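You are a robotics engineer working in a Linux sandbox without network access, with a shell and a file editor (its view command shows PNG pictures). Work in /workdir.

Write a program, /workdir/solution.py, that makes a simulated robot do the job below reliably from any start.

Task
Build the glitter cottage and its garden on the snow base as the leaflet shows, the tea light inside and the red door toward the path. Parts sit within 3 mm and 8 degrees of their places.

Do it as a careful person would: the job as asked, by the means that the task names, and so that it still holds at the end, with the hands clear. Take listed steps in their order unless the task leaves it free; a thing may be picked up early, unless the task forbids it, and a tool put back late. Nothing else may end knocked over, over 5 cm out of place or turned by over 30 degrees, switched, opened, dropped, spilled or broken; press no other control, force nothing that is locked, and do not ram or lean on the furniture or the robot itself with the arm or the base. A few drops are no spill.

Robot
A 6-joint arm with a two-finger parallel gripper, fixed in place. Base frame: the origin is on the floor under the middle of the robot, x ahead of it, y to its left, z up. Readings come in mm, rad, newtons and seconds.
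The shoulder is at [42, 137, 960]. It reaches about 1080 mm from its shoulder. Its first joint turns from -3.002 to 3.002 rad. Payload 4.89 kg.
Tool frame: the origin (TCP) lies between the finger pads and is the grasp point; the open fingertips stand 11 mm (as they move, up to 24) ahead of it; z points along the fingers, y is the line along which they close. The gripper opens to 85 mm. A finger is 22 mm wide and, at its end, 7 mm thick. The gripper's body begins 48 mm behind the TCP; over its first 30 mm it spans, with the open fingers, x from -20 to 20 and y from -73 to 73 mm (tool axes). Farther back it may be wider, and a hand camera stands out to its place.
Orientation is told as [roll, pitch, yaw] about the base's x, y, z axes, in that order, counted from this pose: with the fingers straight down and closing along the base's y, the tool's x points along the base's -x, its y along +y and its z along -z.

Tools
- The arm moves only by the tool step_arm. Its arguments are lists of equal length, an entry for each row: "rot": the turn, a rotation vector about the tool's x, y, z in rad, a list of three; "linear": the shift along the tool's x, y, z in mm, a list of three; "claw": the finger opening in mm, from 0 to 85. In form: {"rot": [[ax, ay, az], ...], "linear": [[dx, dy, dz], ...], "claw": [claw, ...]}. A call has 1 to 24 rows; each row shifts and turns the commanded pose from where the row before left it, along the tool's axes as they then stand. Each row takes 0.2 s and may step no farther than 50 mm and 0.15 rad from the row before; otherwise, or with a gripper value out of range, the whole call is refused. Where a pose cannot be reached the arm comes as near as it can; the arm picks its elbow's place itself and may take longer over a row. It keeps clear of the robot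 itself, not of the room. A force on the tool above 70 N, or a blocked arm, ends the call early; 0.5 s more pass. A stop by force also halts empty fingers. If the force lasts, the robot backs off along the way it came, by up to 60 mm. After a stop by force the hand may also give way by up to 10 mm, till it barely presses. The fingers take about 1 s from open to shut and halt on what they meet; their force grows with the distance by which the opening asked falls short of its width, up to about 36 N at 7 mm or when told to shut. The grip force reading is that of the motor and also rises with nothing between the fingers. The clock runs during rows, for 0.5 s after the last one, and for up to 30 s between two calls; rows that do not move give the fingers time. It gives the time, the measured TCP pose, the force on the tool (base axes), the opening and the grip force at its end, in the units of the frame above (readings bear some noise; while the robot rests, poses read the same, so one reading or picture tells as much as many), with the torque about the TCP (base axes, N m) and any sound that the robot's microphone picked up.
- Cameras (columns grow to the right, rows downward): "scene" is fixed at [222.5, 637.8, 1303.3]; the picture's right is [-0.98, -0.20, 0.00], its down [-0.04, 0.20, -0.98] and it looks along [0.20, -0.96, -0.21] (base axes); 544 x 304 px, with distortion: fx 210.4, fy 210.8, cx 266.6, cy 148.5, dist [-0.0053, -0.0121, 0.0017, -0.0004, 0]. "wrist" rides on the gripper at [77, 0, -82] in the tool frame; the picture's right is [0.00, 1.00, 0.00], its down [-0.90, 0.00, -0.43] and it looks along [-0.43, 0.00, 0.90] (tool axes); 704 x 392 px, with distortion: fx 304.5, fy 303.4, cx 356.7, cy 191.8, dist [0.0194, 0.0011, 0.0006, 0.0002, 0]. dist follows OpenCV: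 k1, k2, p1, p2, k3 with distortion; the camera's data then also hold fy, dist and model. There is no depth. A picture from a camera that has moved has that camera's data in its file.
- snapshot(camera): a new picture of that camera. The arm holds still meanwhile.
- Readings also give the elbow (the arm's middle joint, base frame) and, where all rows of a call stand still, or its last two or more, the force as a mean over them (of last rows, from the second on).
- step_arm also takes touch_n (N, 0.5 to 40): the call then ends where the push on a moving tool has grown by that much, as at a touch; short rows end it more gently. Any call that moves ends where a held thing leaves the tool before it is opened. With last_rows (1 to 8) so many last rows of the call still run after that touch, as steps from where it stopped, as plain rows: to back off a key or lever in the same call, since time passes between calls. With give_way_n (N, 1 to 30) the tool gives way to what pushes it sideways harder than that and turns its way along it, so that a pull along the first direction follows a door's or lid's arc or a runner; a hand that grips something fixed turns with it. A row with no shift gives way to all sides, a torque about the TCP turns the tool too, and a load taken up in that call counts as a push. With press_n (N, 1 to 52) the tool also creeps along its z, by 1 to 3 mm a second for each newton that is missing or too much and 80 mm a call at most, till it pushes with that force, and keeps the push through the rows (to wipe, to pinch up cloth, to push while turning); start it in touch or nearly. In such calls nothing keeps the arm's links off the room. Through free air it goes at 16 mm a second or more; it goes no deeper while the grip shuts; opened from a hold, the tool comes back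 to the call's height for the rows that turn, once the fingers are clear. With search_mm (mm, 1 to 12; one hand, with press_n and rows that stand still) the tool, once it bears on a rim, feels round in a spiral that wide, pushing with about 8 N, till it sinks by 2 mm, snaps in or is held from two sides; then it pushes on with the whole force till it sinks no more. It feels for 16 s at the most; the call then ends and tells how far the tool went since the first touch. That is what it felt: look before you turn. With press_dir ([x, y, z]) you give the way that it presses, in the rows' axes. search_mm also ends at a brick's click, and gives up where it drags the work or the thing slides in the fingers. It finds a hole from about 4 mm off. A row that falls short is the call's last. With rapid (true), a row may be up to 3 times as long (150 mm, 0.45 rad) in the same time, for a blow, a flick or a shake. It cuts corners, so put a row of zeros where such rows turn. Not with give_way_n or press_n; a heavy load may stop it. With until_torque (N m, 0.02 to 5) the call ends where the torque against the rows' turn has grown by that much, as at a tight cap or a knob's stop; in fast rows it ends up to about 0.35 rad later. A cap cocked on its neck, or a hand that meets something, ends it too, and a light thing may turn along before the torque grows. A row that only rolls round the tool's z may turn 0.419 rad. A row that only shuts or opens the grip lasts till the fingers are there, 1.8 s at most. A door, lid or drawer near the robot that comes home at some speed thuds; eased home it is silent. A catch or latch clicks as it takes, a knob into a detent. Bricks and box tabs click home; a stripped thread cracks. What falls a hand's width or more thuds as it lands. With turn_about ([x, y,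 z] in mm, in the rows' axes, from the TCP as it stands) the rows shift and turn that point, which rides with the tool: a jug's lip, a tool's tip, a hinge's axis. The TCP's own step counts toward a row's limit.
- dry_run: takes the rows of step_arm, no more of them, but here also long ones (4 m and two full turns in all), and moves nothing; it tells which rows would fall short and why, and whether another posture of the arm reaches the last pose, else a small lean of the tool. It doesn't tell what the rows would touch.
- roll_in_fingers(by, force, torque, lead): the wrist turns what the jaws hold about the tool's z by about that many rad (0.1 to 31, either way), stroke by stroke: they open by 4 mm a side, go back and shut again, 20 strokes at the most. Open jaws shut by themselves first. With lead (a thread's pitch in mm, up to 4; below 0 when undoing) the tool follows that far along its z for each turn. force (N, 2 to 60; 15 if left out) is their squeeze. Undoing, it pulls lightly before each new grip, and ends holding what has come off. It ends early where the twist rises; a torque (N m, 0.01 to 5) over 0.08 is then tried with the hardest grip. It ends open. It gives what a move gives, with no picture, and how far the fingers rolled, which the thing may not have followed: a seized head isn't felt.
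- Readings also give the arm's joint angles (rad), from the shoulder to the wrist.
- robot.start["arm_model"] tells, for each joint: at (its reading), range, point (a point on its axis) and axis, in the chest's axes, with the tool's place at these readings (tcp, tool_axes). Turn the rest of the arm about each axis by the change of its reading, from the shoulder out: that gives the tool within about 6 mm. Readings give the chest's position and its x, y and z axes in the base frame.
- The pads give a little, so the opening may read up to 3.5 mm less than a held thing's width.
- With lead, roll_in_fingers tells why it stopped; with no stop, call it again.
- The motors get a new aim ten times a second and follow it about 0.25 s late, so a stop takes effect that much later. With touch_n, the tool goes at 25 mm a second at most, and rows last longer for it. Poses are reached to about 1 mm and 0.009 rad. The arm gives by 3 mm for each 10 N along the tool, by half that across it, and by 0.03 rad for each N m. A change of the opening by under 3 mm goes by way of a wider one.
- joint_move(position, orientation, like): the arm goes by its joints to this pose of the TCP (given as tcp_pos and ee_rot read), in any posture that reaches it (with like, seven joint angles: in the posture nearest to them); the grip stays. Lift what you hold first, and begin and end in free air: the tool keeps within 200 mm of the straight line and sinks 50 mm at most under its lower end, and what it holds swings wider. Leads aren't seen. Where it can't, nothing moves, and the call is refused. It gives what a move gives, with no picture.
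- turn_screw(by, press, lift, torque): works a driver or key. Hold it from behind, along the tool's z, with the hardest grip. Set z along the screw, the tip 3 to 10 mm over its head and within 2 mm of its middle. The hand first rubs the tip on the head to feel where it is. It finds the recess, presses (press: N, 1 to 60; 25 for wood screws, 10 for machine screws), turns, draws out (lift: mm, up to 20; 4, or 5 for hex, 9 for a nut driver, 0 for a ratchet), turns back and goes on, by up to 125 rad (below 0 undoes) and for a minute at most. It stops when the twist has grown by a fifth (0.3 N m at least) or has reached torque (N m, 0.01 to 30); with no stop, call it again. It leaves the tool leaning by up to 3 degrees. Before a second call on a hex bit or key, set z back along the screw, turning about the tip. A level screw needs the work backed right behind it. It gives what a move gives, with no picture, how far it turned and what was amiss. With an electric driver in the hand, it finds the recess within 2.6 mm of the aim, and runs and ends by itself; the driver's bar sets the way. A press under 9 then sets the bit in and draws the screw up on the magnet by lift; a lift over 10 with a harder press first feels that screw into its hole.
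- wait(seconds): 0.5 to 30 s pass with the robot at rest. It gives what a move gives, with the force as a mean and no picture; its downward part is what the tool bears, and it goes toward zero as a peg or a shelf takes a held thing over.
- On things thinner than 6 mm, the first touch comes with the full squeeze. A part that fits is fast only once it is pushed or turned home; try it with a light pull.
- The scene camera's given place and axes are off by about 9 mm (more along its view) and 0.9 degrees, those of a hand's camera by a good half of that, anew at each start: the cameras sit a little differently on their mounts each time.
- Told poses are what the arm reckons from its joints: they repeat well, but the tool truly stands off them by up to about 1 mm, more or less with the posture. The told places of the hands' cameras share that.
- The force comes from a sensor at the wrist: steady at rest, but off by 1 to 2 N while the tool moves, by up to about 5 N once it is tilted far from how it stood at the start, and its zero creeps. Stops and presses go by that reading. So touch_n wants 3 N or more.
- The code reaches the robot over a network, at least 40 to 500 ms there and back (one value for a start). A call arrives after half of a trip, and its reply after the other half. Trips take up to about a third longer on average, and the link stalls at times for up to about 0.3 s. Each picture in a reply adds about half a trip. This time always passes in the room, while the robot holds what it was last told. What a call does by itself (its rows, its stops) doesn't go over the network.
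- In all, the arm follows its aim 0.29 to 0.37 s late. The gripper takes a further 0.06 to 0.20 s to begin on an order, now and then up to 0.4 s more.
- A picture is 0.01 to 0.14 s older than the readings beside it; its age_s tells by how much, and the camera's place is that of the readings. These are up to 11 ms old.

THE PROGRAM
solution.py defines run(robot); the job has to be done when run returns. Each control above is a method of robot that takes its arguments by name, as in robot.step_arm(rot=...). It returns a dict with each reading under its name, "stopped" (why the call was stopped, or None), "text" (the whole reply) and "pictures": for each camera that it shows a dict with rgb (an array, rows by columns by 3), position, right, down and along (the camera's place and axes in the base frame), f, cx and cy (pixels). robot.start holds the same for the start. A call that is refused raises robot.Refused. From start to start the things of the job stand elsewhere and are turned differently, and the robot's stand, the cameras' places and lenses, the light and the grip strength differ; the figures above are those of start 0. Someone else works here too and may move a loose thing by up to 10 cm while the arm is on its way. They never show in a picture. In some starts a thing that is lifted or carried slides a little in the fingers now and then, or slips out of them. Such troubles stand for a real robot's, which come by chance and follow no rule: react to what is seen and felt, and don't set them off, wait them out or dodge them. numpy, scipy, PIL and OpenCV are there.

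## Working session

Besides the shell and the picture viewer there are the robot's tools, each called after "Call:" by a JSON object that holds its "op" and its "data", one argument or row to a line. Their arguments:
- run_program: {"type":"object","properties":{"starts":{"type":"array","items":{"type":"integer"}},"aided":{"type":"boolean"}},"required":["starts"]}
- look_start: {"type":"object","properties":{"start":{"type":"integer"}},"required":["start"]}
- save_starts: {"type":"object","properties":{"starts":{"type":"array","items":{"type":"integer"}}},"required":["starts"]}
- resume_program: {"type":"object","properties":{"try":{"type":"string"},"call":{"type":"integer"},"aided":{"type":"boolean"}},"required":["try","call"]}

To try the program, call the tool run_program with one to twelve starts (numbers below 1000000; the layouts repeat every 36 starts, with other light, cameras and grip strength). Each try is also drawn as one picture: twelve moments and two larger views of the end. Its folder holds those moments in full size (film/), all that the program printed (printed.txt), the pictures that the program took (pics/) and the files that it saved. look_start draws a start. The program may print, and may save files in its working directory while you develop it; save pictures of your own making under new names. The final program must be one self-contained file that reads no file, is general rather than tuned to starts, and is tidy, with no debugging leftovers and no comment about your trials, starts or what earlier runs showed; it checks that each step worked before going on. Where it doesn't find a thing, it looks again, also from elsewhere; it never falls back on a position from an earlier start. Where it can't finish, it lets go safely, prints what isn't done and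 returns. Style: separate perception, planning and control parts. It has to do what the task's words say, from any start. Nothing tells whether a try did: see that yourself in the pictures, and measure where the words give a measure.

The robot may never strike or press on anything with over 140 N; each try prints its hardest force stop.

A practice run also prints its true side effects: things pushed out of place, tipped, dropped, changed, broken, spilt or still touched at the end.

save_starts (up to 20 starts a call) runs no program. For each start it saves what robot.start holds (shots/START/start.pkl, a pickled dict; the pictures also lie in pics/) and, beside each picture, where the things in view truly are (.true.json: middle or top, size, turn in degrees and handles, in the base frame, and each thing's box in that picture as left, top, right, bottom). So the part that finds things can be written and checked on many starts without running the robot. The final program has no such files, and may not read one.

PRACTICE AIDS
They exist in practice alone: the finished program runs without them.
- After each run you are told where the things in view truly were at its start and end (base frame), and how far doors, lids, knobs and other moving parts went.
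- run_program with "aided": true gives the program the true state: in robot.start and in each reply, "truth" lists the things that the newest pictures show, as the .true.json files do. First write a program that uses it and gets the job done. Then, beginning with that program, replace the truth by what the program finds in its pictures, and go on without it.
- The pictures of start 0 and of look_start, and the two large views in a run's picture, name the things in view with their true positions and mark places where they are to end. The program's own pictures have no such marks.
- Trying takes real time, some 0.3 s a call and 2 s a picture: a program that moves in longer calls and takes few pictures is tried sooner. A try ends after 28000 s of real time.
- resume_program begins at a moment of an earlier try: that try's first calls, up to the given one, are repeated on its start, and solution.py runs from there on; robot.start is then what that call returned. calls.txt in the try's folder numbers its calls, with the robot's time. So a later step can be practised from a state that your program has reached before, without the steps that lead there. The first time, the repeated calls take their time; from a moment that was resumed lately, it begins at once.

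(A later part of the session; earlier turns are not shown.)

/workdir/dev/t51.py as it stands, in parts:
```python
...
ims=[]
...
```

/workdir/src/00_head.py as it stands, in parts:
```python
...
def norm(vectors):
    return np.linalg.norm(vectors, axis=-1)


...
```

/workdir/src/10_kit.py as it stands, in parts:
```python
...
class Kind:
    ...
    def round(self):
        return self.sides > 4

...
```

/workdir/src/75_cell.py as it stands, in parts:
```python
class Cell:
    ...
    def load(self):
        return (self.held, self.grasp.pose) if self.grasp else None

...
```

Call:
{"op": "run_program", "data": {
  "starts": [157,158,159,160,161,162,163,164]
}}

```text
start 157: the program ran to its end; ended at 1034 s after 487 calls; force stops 0; side effects: none; picture: runs/034_start157/film.png
truly, at the start (base frame, mm): snow base middle [762.0, 108.0, 757.0], turned 88.0 degrees; door gable middle [835.0, 341.0, 805.0], turned -93.0 degrees; window gable middle [883.0, 339.0, 805.0], turned -93.0 degrees; side wall middle [751.0, 346.0, 784.0], turned -93.0 degrees; picket fence middle [662.0, 350.0, 773.0], turned -93.0 degrees; side wall middle [795.0, 343.0, 784.0], turned -93.0 degrees; picket fence middle [706.0, 348.0, 773.0], turned -93.0 degrees; snowy roof middle [947.0, -206.0, 785.0], turned 161.0 degrees; battery tea light middle [719.0, -219.0, 767.0], turned -99.0 degrees; green brush tree middle [719.0, -133.0, 783.0], turned -79.0 degrees; green brush tree middle [686.0, -48.0, 783.0], turned -80.0 degrees; cream brush tree middle [646.0, -208.0, 783.0], turned -150.0 degrees; toy snowman middle [810.0, -58.0, 777.0], turned -90.0 degrees; toy lantern post middle [767.0, -36.0, 782.0], turned -115.0 degrees
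truly, at the end (base frame, mm): snow base middle [762.0, 108.0, 757.0], turned 88.0 degrees; window gable middle [705.0, 111.0, 804.0], turned 88.0 degrees; side wall middle [733.0, 75.0, 793.0], turned -2.0 degrees; picket fence middle [828.0, 47.0, 772.0], turned -92.0 degrees; side wall middle [736.0, 145.0, 793.0], turned -2.0 degrees; picket fence middle [833.0, 163.0, 772.0], turned 88.0 degrees; snowy roof middle [736.0, 110.0, 847.0], turned 88.0 degrees; green brush tree middle [716.0, 195.0, 790.0], turned -162.0 degrees; green brush tree middle [708.0, 26.0, 790.0], turned 8.0 degrees; cream brush tree middle [782.0, 32.0, 790.0], turned 17.0 degrees; toy snowman middle [786.0, 188.0, 784.0], turned 85.0 degrees; toy lantern post middle [801.0, 77.0, 789.0], turned -87.0 degrees; cottage leaflet middle [1009.0, 90.0, 883.0], turned -90.0 degrees

start 158: the program ran to its end; ended at 976 s after 460 calls; force stops 0; side effects: none; picture: runs/034_start158/film.png
truly, at the start (base frame, mm): snow base middle [900.0, 40.0, 757.0], turned -90.0 degrees; door gable middle [906.0, 301.0, 805.0], turned -92.0 degrees; window gable middle [954.0, 300.0, 805.0], turned -92.0 degrees; side wall middle [822.0, 304.0, 784.0], turned -92.0 degrees; picket fence middle [733.0, 306.0, 773.0], turned -92.0 degrees; side wall middle [865.0, 302.0, 784.0], turned -92.0 degrees; picket fence middle [777.0, 305.0, 773.0], turned -92.0 degrees; snowy roof middle [1016.0, -258.0, 785.0], turned -16.0 degrees; battery tea light middle [883.0, -136.0, 767.0], turned 10.0 degrees; green brush tree middle [946.0, 197.0, 783.0], turned -33.0 degrees; green brush tree middle [824.0, -147.0, 783.0], turned 61.0 degrees; cream brush tree middle [743.0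, 25.0, 783.0], turned -56.0 degrees; toy snowman middle [766.0, 122.0, 777.0], turned 122.0 degrees; toy lantern post middle [874.0, -204.0, 782.0], turned -82.0 degrees
truly, at the end (base frame, mm): snow base middle [900.0, 39.0, 757.0], turned -90.0 degrees; door gable middle [897.0, 40.0, 804.0], turned -90.0 degrees; side wall middle [929.0, 74.0, 793.0], turned 0.0 degrees; picket fence middle [832.0, 98.0, 772.0], turned -90.0 degrees; side wall middle [928.0, 4.0, 793.0], turned 0.0 degrees; picket fence middle [832.0, -19.0, 772.0], turned 90.0 degrees; snowy roof middle [928.0, 39.0, 847.0], turned 89.0 degrees; green brush tree middle [951.0, -46.0, 790.0], turned 105.0 degrees; green brush tree middle [951.0, 125.0, 790.0], turned 20.0 degrees; cream brush tree middle [879.0, 115.0, 790.0], turned -136.0 degrees; toy snowman middle [880.0, -41.0, 784.0], turned -89.0 degrees; toy lantern post middle [860.0, 70.0, 789.0], turned -32.0 degrees; cottage leaflet middle [1109.0, 40.0, 883.0], turned -90.0 degrees; slotted drying rack middle [843.0, 303.0, 758.0], turned -92.0 degrees

start 159: the program ran to its end; ended at 1121 s after 500 calls; force stops 0; side effects: none; picture: runs/034_start159/film.png
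truly, at the start (base frame, mm): snow base middle [904.0, 28.0, 757.0], turned -88.0 degrees; door gable middle [934.0, 217.0, 805.0], turned -90.0 degrees; window gable middle [982.0, 217.0, 805.0], turned -90.0 degrees; side wall middle [849.0, 217.0, 784.0], turned -90.0 degrees; picket fence middle [760.0, 217.0, 773.0], turned -90.0 degrees; side wall middle [893.0, 217.0, 784.0], turned -90.0 degrees; picket fence middle [804.0, 217.0, 773.0], turned -90.0 degrees; snowy roof middle [935.0, -276.0, 785.0], turned -71.0 degrees; battery tea light middle [731.0, 81.0, 767.0], turned 150.0 degrees; green brush tree middle [758.0, -208.0, 783.0], turned -147.0 degrees; green brush tree middle [933.0, -138.0, 783.0], turned 123.0 degrees; cream brush tree middle [759.0, -49.0, 783.0], turned 72.0 degrees; toy snowman middle [820.0, -336.0, 777.0], turned -111.0 degrees; toy lantern post middle [884.0, -184.0, 782.0], turned -67.0 degrees
truly, at the end (base frame, mm): snow base middle [893.0, 41.0, 757.0], turned -88.0 degrees; door gable middle [890.0, 41.0, 804.0], turned -88.0 degrees; side wall middle [920.0, 78.0, 793.0], turned -178.0 degrees; picket fence middle [823.0, 96.0, 772.0], turned -88.0 degrees; side wall middle [922.0, 8.0, 793.0], turned 2.0 degrees; picket fence middle [828.0, -20.0, 772.0], turned -88.0 degrees; snowy roof middle [921.0, 43.0, 847.0], turned 93.0 degrees; green brush tree middle [939.0, 128.0, 790.0], turned 145.0 degrees; green brush tree middle [947.0, -42.0, 790.0], turned 176.0 degrees; cream brush tree middle [868.0, 115.0, 790.0], turned 5.0 degrees; toy snowman middle [877.0, -40.0, 784.0], turned -90.0 degrees; toy lantern post middle [852.0, 70.0, 789.0], turned -55.0 degrees; cottage leaflet middle [1109.0, -10.0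, 883.0], turned -90.0 degrees; slotted drying rack middle [869.0, 217.0, 758.0], turned -90.0 degrees

start 160: the program ran to its end; ended at 934 s after 433 calls; force stops 0; side effects: none; picture: runs/034_start160/film.png
truly, at the start (base frame, mm): snow base middle [950.0, 26.0, 757.0], turned -82.0 degrees; door gable middle [982.0, 238.0, 805.0], turned -88.0 degrees; window gable middle [1029.0, 240.0, 805.0], turned -88.0 degrees; side wall middle [897.0, 234.0, 784.0], turned -88.0 degrees; picket fence middle [808.0, 231.0, 773.0], turned -88.0 degrees; side wall middle [941.0, 236.0, 784.0], turned -88.0 degrees; picket fence middle [852.0, 232.0, 773.0], turned -88.0 degrees; snowy roof middle [1036.0, -307.0, 785.0], turned 155.0 degrees; battery tea light middle [864.0, -282.0, 767.0], turned -89.0 degrees; green brush tree middle [800.0, -321.0, 783.0], turned -22.0 degrees; green brush tree middle [790.0, -29.0, 783.0], turned 34.0 degrees; cream brush tree middle [835.0, -128.0, 783.0], turned -34.0 degrees; toy snowman middle [930.0, -156.0, 777.0], turned 122.0 degrees; toy lantern post middle [869.0, -183.0, 782.0], turned -113.0 degrees
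truly, at the end (base frame, mm): snow base middle [927.0, 41.0, 757.0], turned -75.0 degrees; door gable middle [925.0, 40.0, 804.0], turned -75.0 degrees; window gable middle [984.0, 56.0, 804.0], turned 105.0 degrees; side wall middle [946.0, 82.0, 793.0], turned 15.0 degrees; picket fence middle [846.0, 79.0, 772.0], turned 105.0 degrees; side wall middle [964.0, 14.0, 793.0], turned -165.0 degrees; picket fence middle [877.0, -33.0, 772.0], turned -75.0 degrees; snowy roof middle [954.0, 48.0, 847.0], turned 105.0 degrees; green brush tree middle [998.0, -29.0, 790.0], turned 83.0 degrees; green brush tree middle [953.0, 136.0, 790.0], turned -30.0 degrees; cream brush tree middle [886.0, 108.0, 790.0], turned -38.0 degrees; toy snowman middle [929.0, -42.0, 784.0], turned -78.0 degrees; toy lantern post middle [881.0, 59.0, 789.0], turned -87.0 degrees; cottage leaflet middle [1159.0, -10.0, 883.0], turned -90.0 degrees; slotted drying rack middle [918.0, 236.0, 758.0], turned -87.0 degrees

start 161: the program ran to its end; ended at 1121 s after 540 calls; force stops 0; side effects: none; picture: runs/034_start161/film.png
truly, at the start (base frame, mm): snow base middle [864.0, 17.0, 757.0], turned -89.0 degrees; door gable middle [926.0, 261.0, 805.0], turned -86.0 degrees; window gable middle [974.0, 264.0, 805.0], turned -86.0 degrees; side wall middle [842.0, 255.0, 784.0], turned -86.0 degrees; picket fence middle [753.0, 249.0, 773.0], turned -86.0 degrees; side wall middle [885.0, 258.0, 784.0], turned -86.0 degrees; picket fence middle [797.0, 252.0, 773.0], turned -86.0 degrees; snowy roof middle [910.0, -227.0, 785.0], turned -64.0 degrees; green brush tree middle [748.0, 90.0, 783.0], turned 180.0 degrees; green brush tree middle [982.0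, -113.0, 783.0], turned 120.0 degrees; cream brush tree middle [798.0, -246.0, 783.0], turned -95.0 degrees; toy snowman middle [805.0, -152.0, 777.0], turned 12.0 degrees; toy lantern post middle [808.0, -200.0, 782.0], turned -68.0 degrees; slotted drying rack middle [863.0, 256.0, 758.0], turned -86.0 degrees
truly, at the end (base frame, mm): snow base middle [865.0, 18.0, 757.0], turned -89.0 degrees; door gable middle [862.0, 18.0, 804.0], turned -89.0 degrees; side wall middle [892.0, 53.0, 793.0], turned 1.0 degrees; picket fence middle [796.0, 75.0, 772.0], turned -89.0 degrees; side wall middle [893.0, -17.0, 793.0], turned 1.0 degrees; picket fence middle [798.0, -41.0, 772.0], turned -89.0 degrees; snowy roof middle [892.0, 18.0, 847.0], turned 91.0 degrees; green brush tree middle [913.0, 104.0, 790.0], turned 80.0 degrees; green brush tree middle [916.0, -67.0, 790.0], turned -149.0 degrees; cream brush tree middle [841.0, 93.0, 790.0], turned -54.0 degrees; toy snowman middle [846.0, -63.0, 784.0], turned -87.0 degrees; toy lantern post middle [824.0, 48.0, 789.0], turned 13.0 degrees; cottage leaflet middle [1115.0, 54.0, 883.0], turned -89.0 degrees; slotted drying rack middle [865.0, 258.0, 758.0], turned -86.0 degrees

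start 162: the program ran to its end; ended at 976 s after 474 calls; force stops 0; side effects: none; picture: runs/034_start162/film.png
truly, at the start (base frame, mm): snow base middle [758.0, 39.0, 757.0], turned -178.0 degrees; door gable middle [819.0, 235.0, 805.0], turned -98.0 degrees; window gable middle [866.0, 228.0, 805.0], turned -98.0 degrees; side wall middle [735.0, 248.0, 784.0], turned -98.0 degrees; picket fence middle [647.0, 261.0, 773.0], turned -98.0 degrees; side wall middle [778.0, 241.0, 784.0], turned -98.0 degrees; picket fence middle [690.0, 254.0, 773.0], turned -98.0 degrees; snowy roof middle [794.0, -212.0, 785.0], turned -153.0 degrees; battery tea light middle [688.0, -279.0, 767.0], turned 82.0 degrees; green brush tree middle [793.0, -112.0, 783.0], turned 45.0 degrees; green brush tree middle [612.0, 86.0, 783.0], turned -143.0 degrees; cream brush tree middle [865.0, -335.0, 783.0], turned 139.0 degrees; toy snowman middle [665.0, -141.0, 777.0], turned -78.0 degrees; toy lantern post middle [716.0, -110.0, 782.0], turned -60.0 degrees; slotted drying rack middle [756.0, 244.0, 758.0], turned -98.0 degrees
truly, at the end (base frame, mm): snow base middle [758.0, 39.0, 757.0], turned -178.0 degrees; door gable middle [758.0, 42.0, 804.0], turned -178.0 degrees; side wall middle [794.0, 13.0, 793.0], turned -87.0 degrees; picket fence middle [698.0, 105.0, 772.0], turned 2.0 degrees; side wall middle [724.0, 10.0, 793.0], turned -88.0 degrees; picket fence middle [814.0, 109.0, 772.0], turned 2.0 degrees; snowy roof middle [759.0, 10.0, 847.0], turned -178.0 degrees; green brush tree middle [674.0, -14.0, 790.0], turned -93.0 degrees; green brush tree middle [845.0, -7.0, 790.0], turned 39.0 degrees; cream brush tree middle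 [833.0, 64.0, 790.0], turned 1.0 degrees; toy snowman middle [678.0, 56.0, 784.0], turned -178.0 degrees; toy lantern post middle [787.0, 80.0, 789.0], turned -158.0 degrees; slotted drying rack middle [756.0, 244.0, 758.0], turned -98.0 degrees; cottage leaflet middle [1009.0, 40.0, 883.0], turned -90.0 degrees

start 163: the program ran to its end; ended at 1269 s after 610 calls; force stops 0; side effects: none; picture: runs/034_start163/film.png
truly, at the start (base frame, mm): snow base middle [886.0, 114.0, 757.0], turned 92.0 degrees; door gable middle [960.0, 304.0, 805.0], turned -89.0 degrees; window gable middle [1007.0, 305.0, 805.0], turned -89.0 degrees; side wall middle [875.0, 302.0, 784.0], turned -89.0 degrees; picket fence middle [786.0, 300.0, 773.0], turned -89.0 degrees; side wall middle [919.0, 303.0, 784.0], turned -89.0 degrees; picket fence middle [830.0, 301.0, 773.0], turned -89.0 degrees; snowy roof middle [977.0, -144.0, 785.0], turned 90.0 degrees; battery tea light middle [1018.0, 22.0, 767.0], turned -103.0 degrees; green brush tree middle [904.0, -37.0, 783.0], turned -68.0 degrees; green brush tree middle [835.0, -82.0, 783.0], turned -116.0 degrees; cream brush tree middle [802.0, -224.0, 783.0], turned -159.0 degrees; toy snowman middle [877.0, -182.0, 777.0], turned 3.0 degrees; toy lantern post middle [782.0, -75.0, 782.0], turned -104.0 degrees
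truly, at the end (base frame, mm): snow base middle [886.0, 115.0, 757.0], turned 92.0 degrees; window gable middle [828.0, 113.0, 804.0], turned -88.0 degrees; side wall middle [859.0, 79.0, 793.0], turned 2.0 degrees; picket fence middle [956.0, 59.0, 772.0], turned 92.0 degrees; side wall middle [857.0, 149.0, 793.0], turned -178.0 degrees; picket fence middle [952.0, 175.0, 772.0], turned -88.0 degrees; snowy roof middle [857.0, 114.0, 847.0], turned 92.0 degrees; green brush tree middle [839.0, 28.0, 790.0], turned 23.0 degrees; green brush tree middle [833.0, 199.0, 790.0], turned 166.0 degrees; cream brush tree middle [911.0, 40.0, 790.0], turned -27.0 degrees; toy snowman middle [903.0, 196.0, 784.0], turned 92.0 degrees; toy lantern post middle [927.0, 86.0, 789.0], turned -102.0 degrees; slotted drying rack middle [899.0, 301.0, 758.0], turned -90.0 degrees; cottage leaflet middle [1159.0, 90.0, 883.0], turned -90.0 degrees

start 164: the program ran to its end; ended at 1068 s after 480 calls; force stops 0; side effects: none; picture: runs/034_start164/film.png
truly, at the start (base frame, mm): snow base middle [710.0, -270.0, 757.0], turned -87.0 degrees; door gable middle [726.0, -47.0, 805.0], turned -105.0 degrees; window gable middle [772.0, -60.0, 805.0], turned -105.0 degrees; side wall middle [644.0, -25.0, 784.0], turned -105.0 degrees; picket fence middle [558.0, -1.0, 773.0], turned -105.0 degrees; side wall middle [686.0, -36.0, 784.0], turned -105.0 degrees; picket fence middle [601.0, -13.0, 773.0], turned -105.0 degrees; snowy roof middle [724.0, -559.0, 785.0], turned -94.0 degrees; battery tea light middle [658.0, -435.0, 767.0], turned 16.0 degrees; green brush tree middle [584.0, -183.0, 783.0], turned 61.0 degrees; green brush tree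 middle [590.0, -431.0, 783.0], turned -153.0 degrees; cream brush tree middle [567.0, -336.0, 783.0], turned 177.0 degrees; toy snowman middle [608.0, -595.0, 777.0], turned 47.0 degrees; toy lantern post middle [551.0, -525.0, 782.0], turned -119.0 degrees; slotted drying rack middle [664.0, -30.0, 758.0], turned -105.0 degrees
truly, at the end (base frame, mm): snow base middle [711.0, -269.0, 757.0], turned -87.0 degrees; door gable middle [708.0, -270.0, 804.0], turned -87.0 degrees; side wall middle [737.0, -234.0, 793.0], turned 3.0 degrees; picket fence middle [640.0, -215.0, 772.0], turned -87.0 degrees; side wall middle [740.0, -304.0, 793.0], turned 3.0 degrees; picket fence middle [646.0, -331.0, 772.0], turned 93.0 degrees; snowy roof middle [739.0, -268.0, 847.0], turned 93.0 degrees; green brush tree middle [756.0, -182.0, 790.0], turned -7.0 degrees; green brush tree middle [765.0, -352.0, 790.0], turned -19.0 degrees; cream brush tree middle [685.0, -196.0, 790.0], turned 140.0 degrees; toy snowman middle [696.0, -351.0, 784.0], turned -83.0 degrees; toy lantern post middle [669.0, -242.0, 789.0], turned -66.0 degrees; cottage leaflet middle [909.0, -260.0, 883.0], turned -90.0 degrees; slotted drying rack middle [665.0, -30.0, 758.0], turned -106.0 degrees
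```

```bash
cd /workdir; ls runs/034_start157 ; ls runs/034_start157/pics | tail -8; cat runs/034_start1*/printed.txt; tail -5 runs/034_start157/calls.txt; grep -ciE "thud|left the tool" runs/034_start1*/calls.txt; cat runs/034_start157/pics/$(ls runs/034_start157/pics | grep json | tail -1) | head -c 600
```

```text
calls.txt
film
film.png
pics
printed.txt
solution.py
525_wrist.json
525_wrist.png
529_wrist.json
529_wrist.png
532_wrist.json
532_wrist.png
536_wrist.json
536_wrist.png
483 1021.6 s step_arm
484 1023.0 s step_arm
485 1023.2 s snapshot
486 1032.3 s step_arm
487 1034.4 s step_arm
runs/034_start157/calls.txt:0
runs/034_start158/calls.txt:0
runs/034_start159/calls.txt:0
runs/034_start160/calls.txt:0
runs/034_start161/calls.txt:0
runs/034_start162/calls.txt:0
runs/034_start163/calls.txt:0
runs/034_start164/calls.txt:0
{"position": [864.4, -66.2, 956.1], "right": [-0.8691, -0.4946, 0.0007], "down": [-0.3072, 0.541, 0.7829], "along": [-0.3877, 0.6802, -0.6221], "f": 304.5, "cx": 356.7, "cy": 191.8, "fy": 303.4, "dist": [0.0194, 0.0011, 0.0006, 0.0002, 0], "model": "radial", "age_s": 0.034}
```

```bash
cd /workdir/dev; cat > chk.py <<'E'
import sys,numpy as np
SE=dict(D=[(0,-3,804,0,360)],G=[(0,58,804,0,180)],W=[(-35,28,793,90,180),(35,28,793,90,180)],F=[(-58,-68,772,0,180),(58,-68,772,0,180)],R=[(0,28,847,0,180)],
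 T=[(-85,50,790,0,0),(85,50,790,0,0)],C=[(-75,-22,790,0,0)],S=[(80,-20,784,0,360)],L=[(-30,-40,789,0,0)])
for line in sys.stdin:
    if not line.strip(): continue
    s,*items=line.split(';'); v=[(i.split()[0],list(map(float,i.split()[1:]))) for i in items]
    bx,by,_,ba=v[0][1]; a=np.radians(ba); R=np.array([[np.cos(a),np.sin(a)],[-np.sin(a),np.cos(a)]]); ds=[];an=[]
    for n,(x,y,z,t) in v[1:]:
        p=np.r_[R@[x-bx,y-by],z]; q=min(SE[n],key=lambda q:np.linalg.norm(p-q[:3])); ds.append((round(np.linalg.norm(p-q[:3]),1),n))
        if q[4]: an.append((abs((t-ba-q[3]+q[4]/2)%q[4]-q[4]/2),n))
    print(s,len(ds),'parts; worst mm',max(ds),'worst deg',max(an))
E
python chk.py <<'E' | sed 's/np.float64//'
157;B 762 108 757 88;G 705 111 804 88;W 733 75 793 -2;F 828 47 772 -92;W 736 145 793 -2;F 833 163 772 88;R 736 110 847 88;T 716 195 790 0;T 708 26 790 0;C 782 32 790 0;S 786 188 784 85;L 801 77 789 0
158;B 900 39 757 -90;D 897 40 804 -90;W 929 74 793 0;F 832 98 772 -90;W 928 4 793 0;F 832 -19 772 90;R 928 39 847 89;T 951 -46 790 0;T 951 125 790 0;C 879 115 790 0;S 880 -41 784 -89;L 860 70 789 0
159;B 893 41 757 -88;D 890 41 804 -88;W 920 78 793 -178;F 823 96 772 -88;W 922 8 793 2;F 828 -20 772 -88;R 921 43 847 93;T 939 128 790 0;T 947 -42 790 0;C 868 115 790 0;S 877 -40 784 -90;L 852 70 789 0
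160;B 927 41 757 -75;D 925 40 804 -75;G 984 56 804 105;W 946 82 793 15;F 846 79 772 105;W 964 14 793 -165;F 877 -33 772 -75;R 954 48 847 105;T 998 -29 790 0;T 953 136 790 0;C 886 108 790 0;S 929 -42 784 -78;L 881 59 789 0
161;B 865 18 757 -89;D 862 18 804 -89;W 892 53 793 1;F 796 75 772 -89;W 893 -17 793 1;F 798 -41 772 -89;R 892 18 847 91;T 913 104 790 0;T 916 -67 790 0;C 841 93 790 0;S 846 -63 784 -87;L 824 48 789 0
162;B 758 39 757 -178;D 758 42 804 -178;W 794 13 793 -87;F 698 105 772 2;W 724 10 793 -88;F 814 109 772 2;R 759 10 847 -178;T 674 -14 790 0;T 845 -7 790 0;C 833 64 790 0;S 678 56 784 -178;L 787 80 789 0
163;B 886 115 757 92;G 828 113 804 -88;W 859 79 793 2;F 956 59 772 92;W 857 149 793 -178;F 952 175 772 -88;R 857 114 847 92;T 839 28 790 0;T 833 199 790 0;C 911 40 790 0;S 903 196 784 92;L 927 86 789 0
164;B 711 -269 757 -87;D 708 -270 804 -87;W 737 -234 793 3;F 640 -215 772 -87;W 740 -304 793 3;F 646 -331 772 93;R 739 -268 847 93;T 756 -182 790 0;T 765 -352 790 0;C 685 -196 790 0;S 696 -351 784 -83;L 669 -242 789 0
E
cat > fin.py <<'E'
import sys,glob,cv2,numpy as np
rows=[]
for run in sys.argv[1:]:
    fs=sorted(glob.glob(f'/workdir/runs/{run}/pics/*_wrist.png'),key=lambda f:int(f.split('/')[-1].split('_')[0])); ims=[]
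    # the last picture that shows the amber flame between blue gables is found by hand; here: the three closing views
    for f in fs[-3:]:
        im=cv2.imread(f)[60:330,210:500].copy(); im=np.clip(im*(200/np.percentile(im,97)),0,255).astype('u1'); cv2.putText(im,run[-3:],(3,16),0,.55,(0,0,255),2); ims.append(im)
    rows.append(np.hstack(ims))
while len(rows)%2: rows.append(rows[0]*0)
cv2.imwrite('/workdir/view/a.png',np.vstack([np.hstack(rows[i:i+2]) for i in range(0,len(rows),2)]))
E
python fin.py 034_start1{57,58,59,60,61,62,63,64}
```

```text
157 11 parts; worst mm ((2.2), 'R') worst deg (3.0, 'S')
158 11 parts; worst mm ((1.4), 'T') worst deg (1.0, 'S')
159 11 parts; worst mm ((1.2), 'S') worst deg (2.0, 'S')
160 12 parts; worst mm ((1.1), 'T') worst deg (3.0, 'S')
161 11 parts; worst mm ((1.1), 'R') worst deg (2.0, 'S')
162 11 parts; worst mm ((1.0), 'T') worst deg (1.0, 'W')
163 11 parts; worst mm ((1.0), 'R') worst deg (0.0, 'W')
164 11 parts; worst mm ((1.7), 'W') worst deg (4.0, 'S')
```

View /workdir/view/a.png

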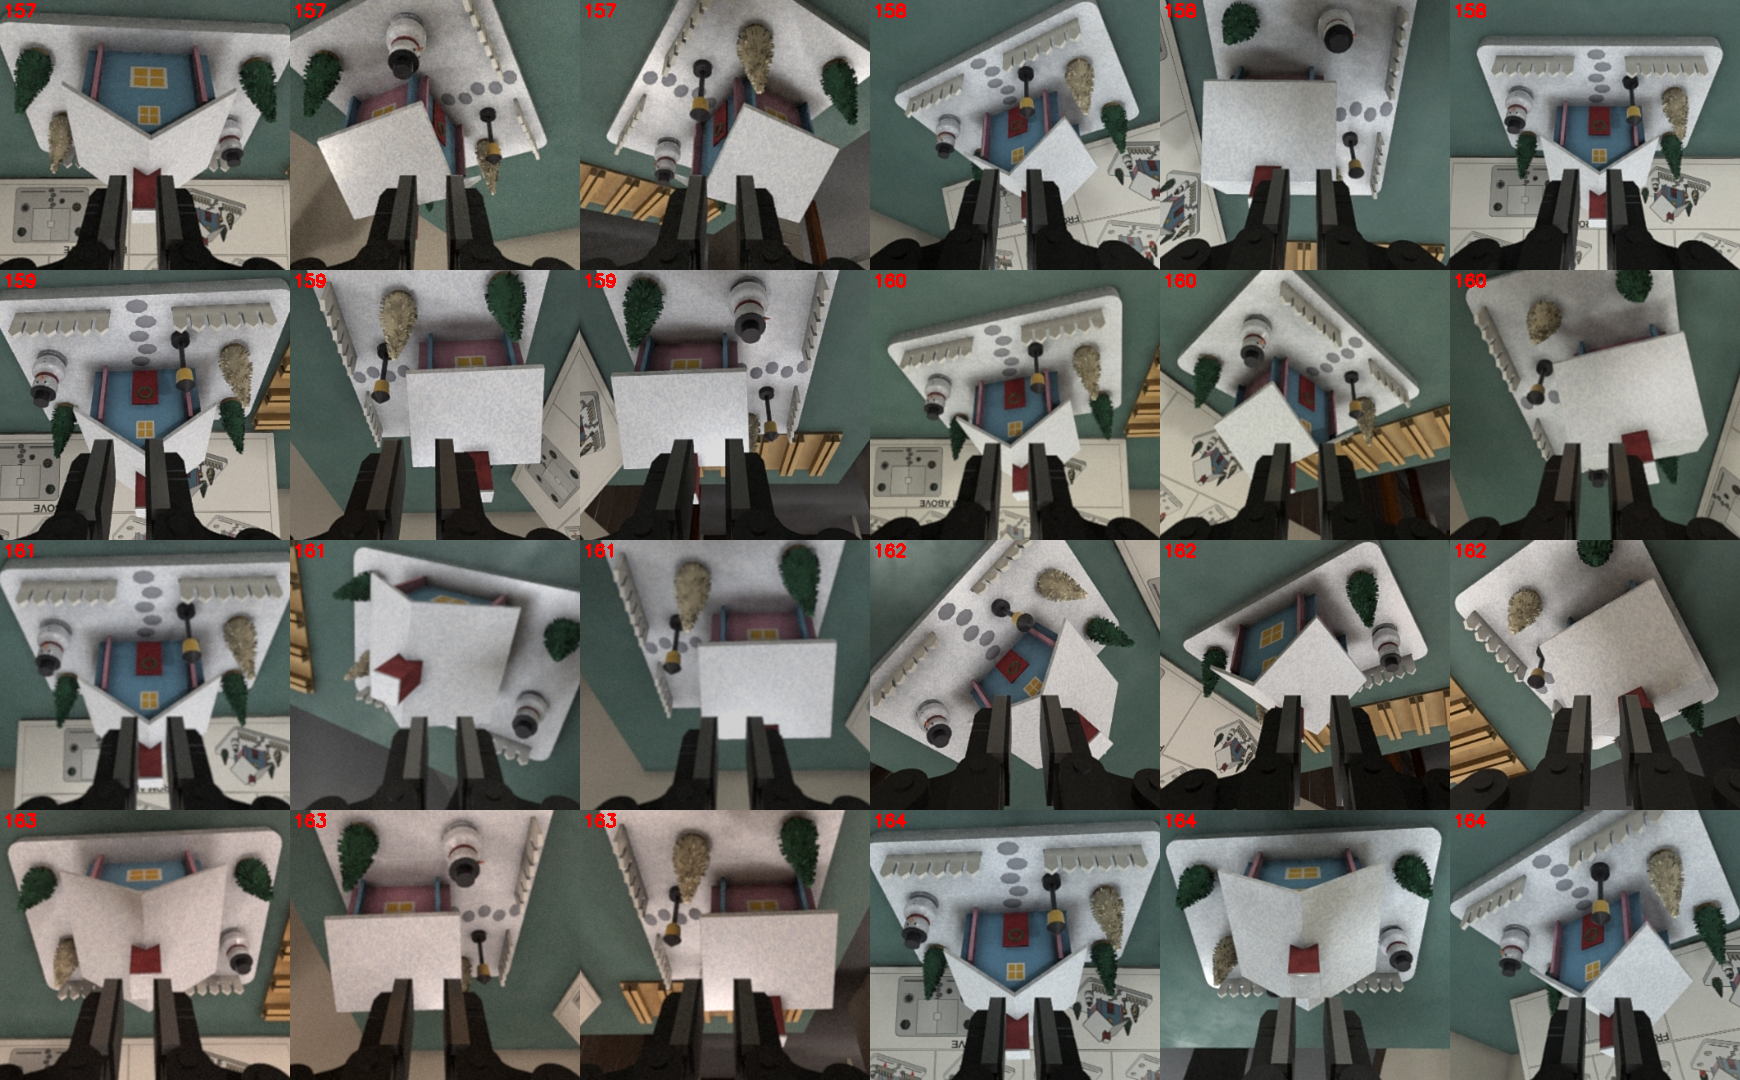

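```bash
cd /workdir/dev; cat > fin2.py <<'E'
import sys,glob,cv2,json,numpy as np
ims=[]
for arg in sys.argv[1:]:
    run,x,y,a=arg.split(','); a=np.radians(float(a)); house=np.array([float(x),float(y)])+28*np.array([-np.sin(a),np.cos(a)])
    fs=sorted(glob.glob(f'/workdir/runs/{run}/pics/*_wrist.png'),key=lambda f:int(f.split('/')[-1].split('_')[0])); rows=[]
    for f in fs:
        j=json.load(open(f[:-3]+'json')); p,r,d,l=(np.array(j[k]) for k in('position','right','down','along'))
        tcp=p-77*(-.9*d-.43*l)+82*(-.43*d+.9*l); q=np.r_[house,790]-p
        rows.append((f,tcp,(j['cx']+j['f']*(q@r)/(q@l),j['cy']+j['f']*(q@d)/(q@l))))
    def loc(t): return np.array([[np.cos(a),np.sin(a)],[-np.sin(a),np.cos(a)]])@(t[:2]-house)
    roof=[i for i,(f,t,_) in enumerate(rows) if np.abs(loc(t)).max()<12 and 865<t[2]<900][0]
    walls=[i for i,(f,t,_) in enumerate(rows[:roof]) if abs(abs(loc(t)[0])-35)<6 and abs(loc(t)[1])<25 and t[2]<900]
    door=[i for i,(f,t,_) in enumerate(rows[:roof]) if abs(loc(t)[1]+30)<5 and abs(loc(t)[0])<25 and t[2]<920]
    for i in (door[-1],walls[-1]):
        f,t,(u,v)=rows[i]; u=int(np.clip(u,145,559)); v=int(np.clip(v,135,257))
        im=cv2.imread(f)[v-135:v+135,u-145:u+145].copy(); im=np.clip(255*(im/np.percentile(im,97)*.85)**.7,0,255).astype('u1'); cv2.putText(im,run[-3:],(3,16),0,.55,(0,0,255),2); ims.append(im)
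while len(ims)%4: ims.append(ims[0]*0)
cv2.imwrite('/workdir/view/a.png',np.vstack([np.hstack(ims[i:i+4]) for i in range(0,len(ims),4)]))
E
python fin2.py 034_start157,762,108,88 034_start158,900,39,-90 034_start159,893,41,-88 034_start160,927,41,-75 034_start161,865,18,-89 034_start162,758,39,-178 034_start163,886,115,92 034_start164,711,-269,-87
```

```text
Traceback (most recent call last):
  File "/workdir/dev/fin2.py", line 11, in <module>
    roof=[i for i,(f,t,_) in enumerate(rows) if np.abs(loc(t)).max()<12 and 865<t[2]<900][0]
         ~~~~~~~~~~~~~~~~~~~~~~~~~~~~~~~~~~~~~~~~~~~~~~~~~~~~~~~~~~~~~~~~~~~~~~~~~~~~~~~~^^^
IndexError: list index out of range
```

View /workdir/view/a.png

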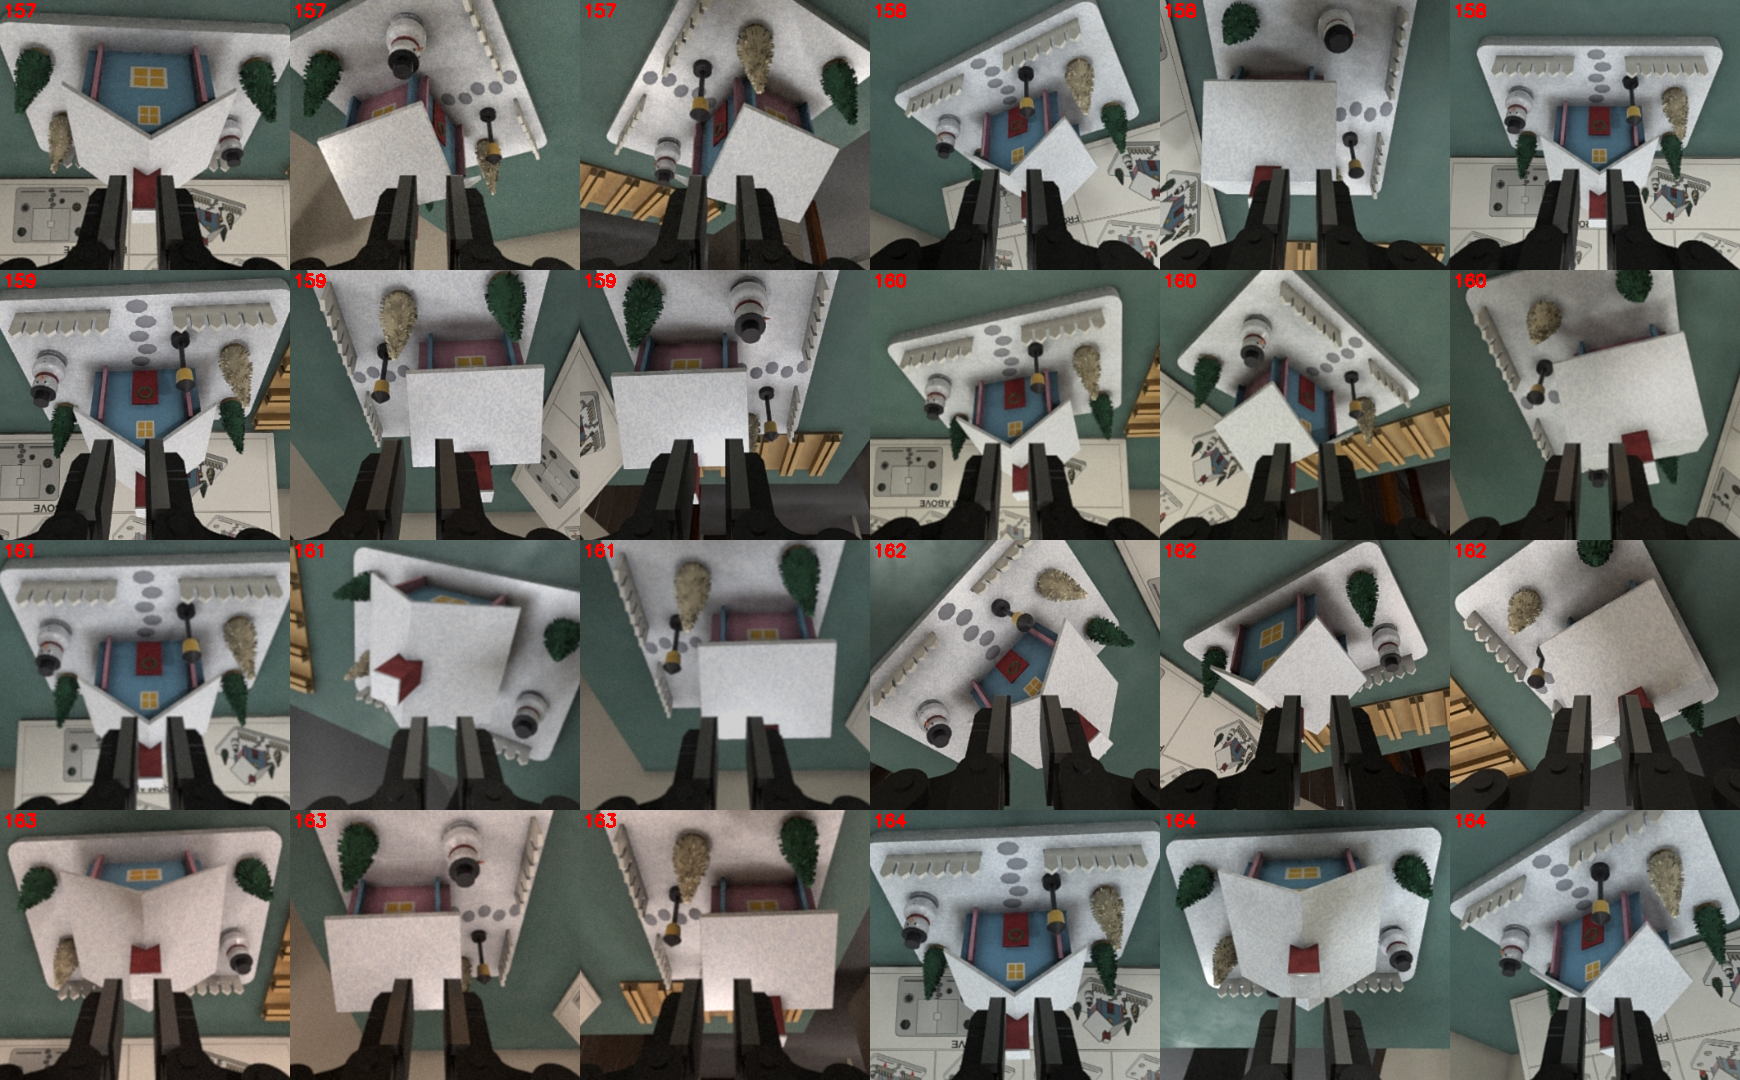

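```bash
cd /workdir/dev; sed -i 's/if np.abs(loc(t)).max()<12 and 865<t\[2\]<900/if i>40 and np.abs(loc(t)).max()<18 and 885<t[2]<915/; s/abs(loc(t)\[1\])<25 and t\[2\]<900/abs(loc(t)[1])<25 and t[2]<905/' fin2.py; python fin2.py 034_start157,762,108,88 034_start158,900,39,-90 034_start159,893,41,-88 034_start160,927,41,-75 034_start161,865,18,-89 034_start162,758,39,-178 034_start163,886,115,92 034_start164,711,-269,-87 && echo ok
```

```text
ok
```

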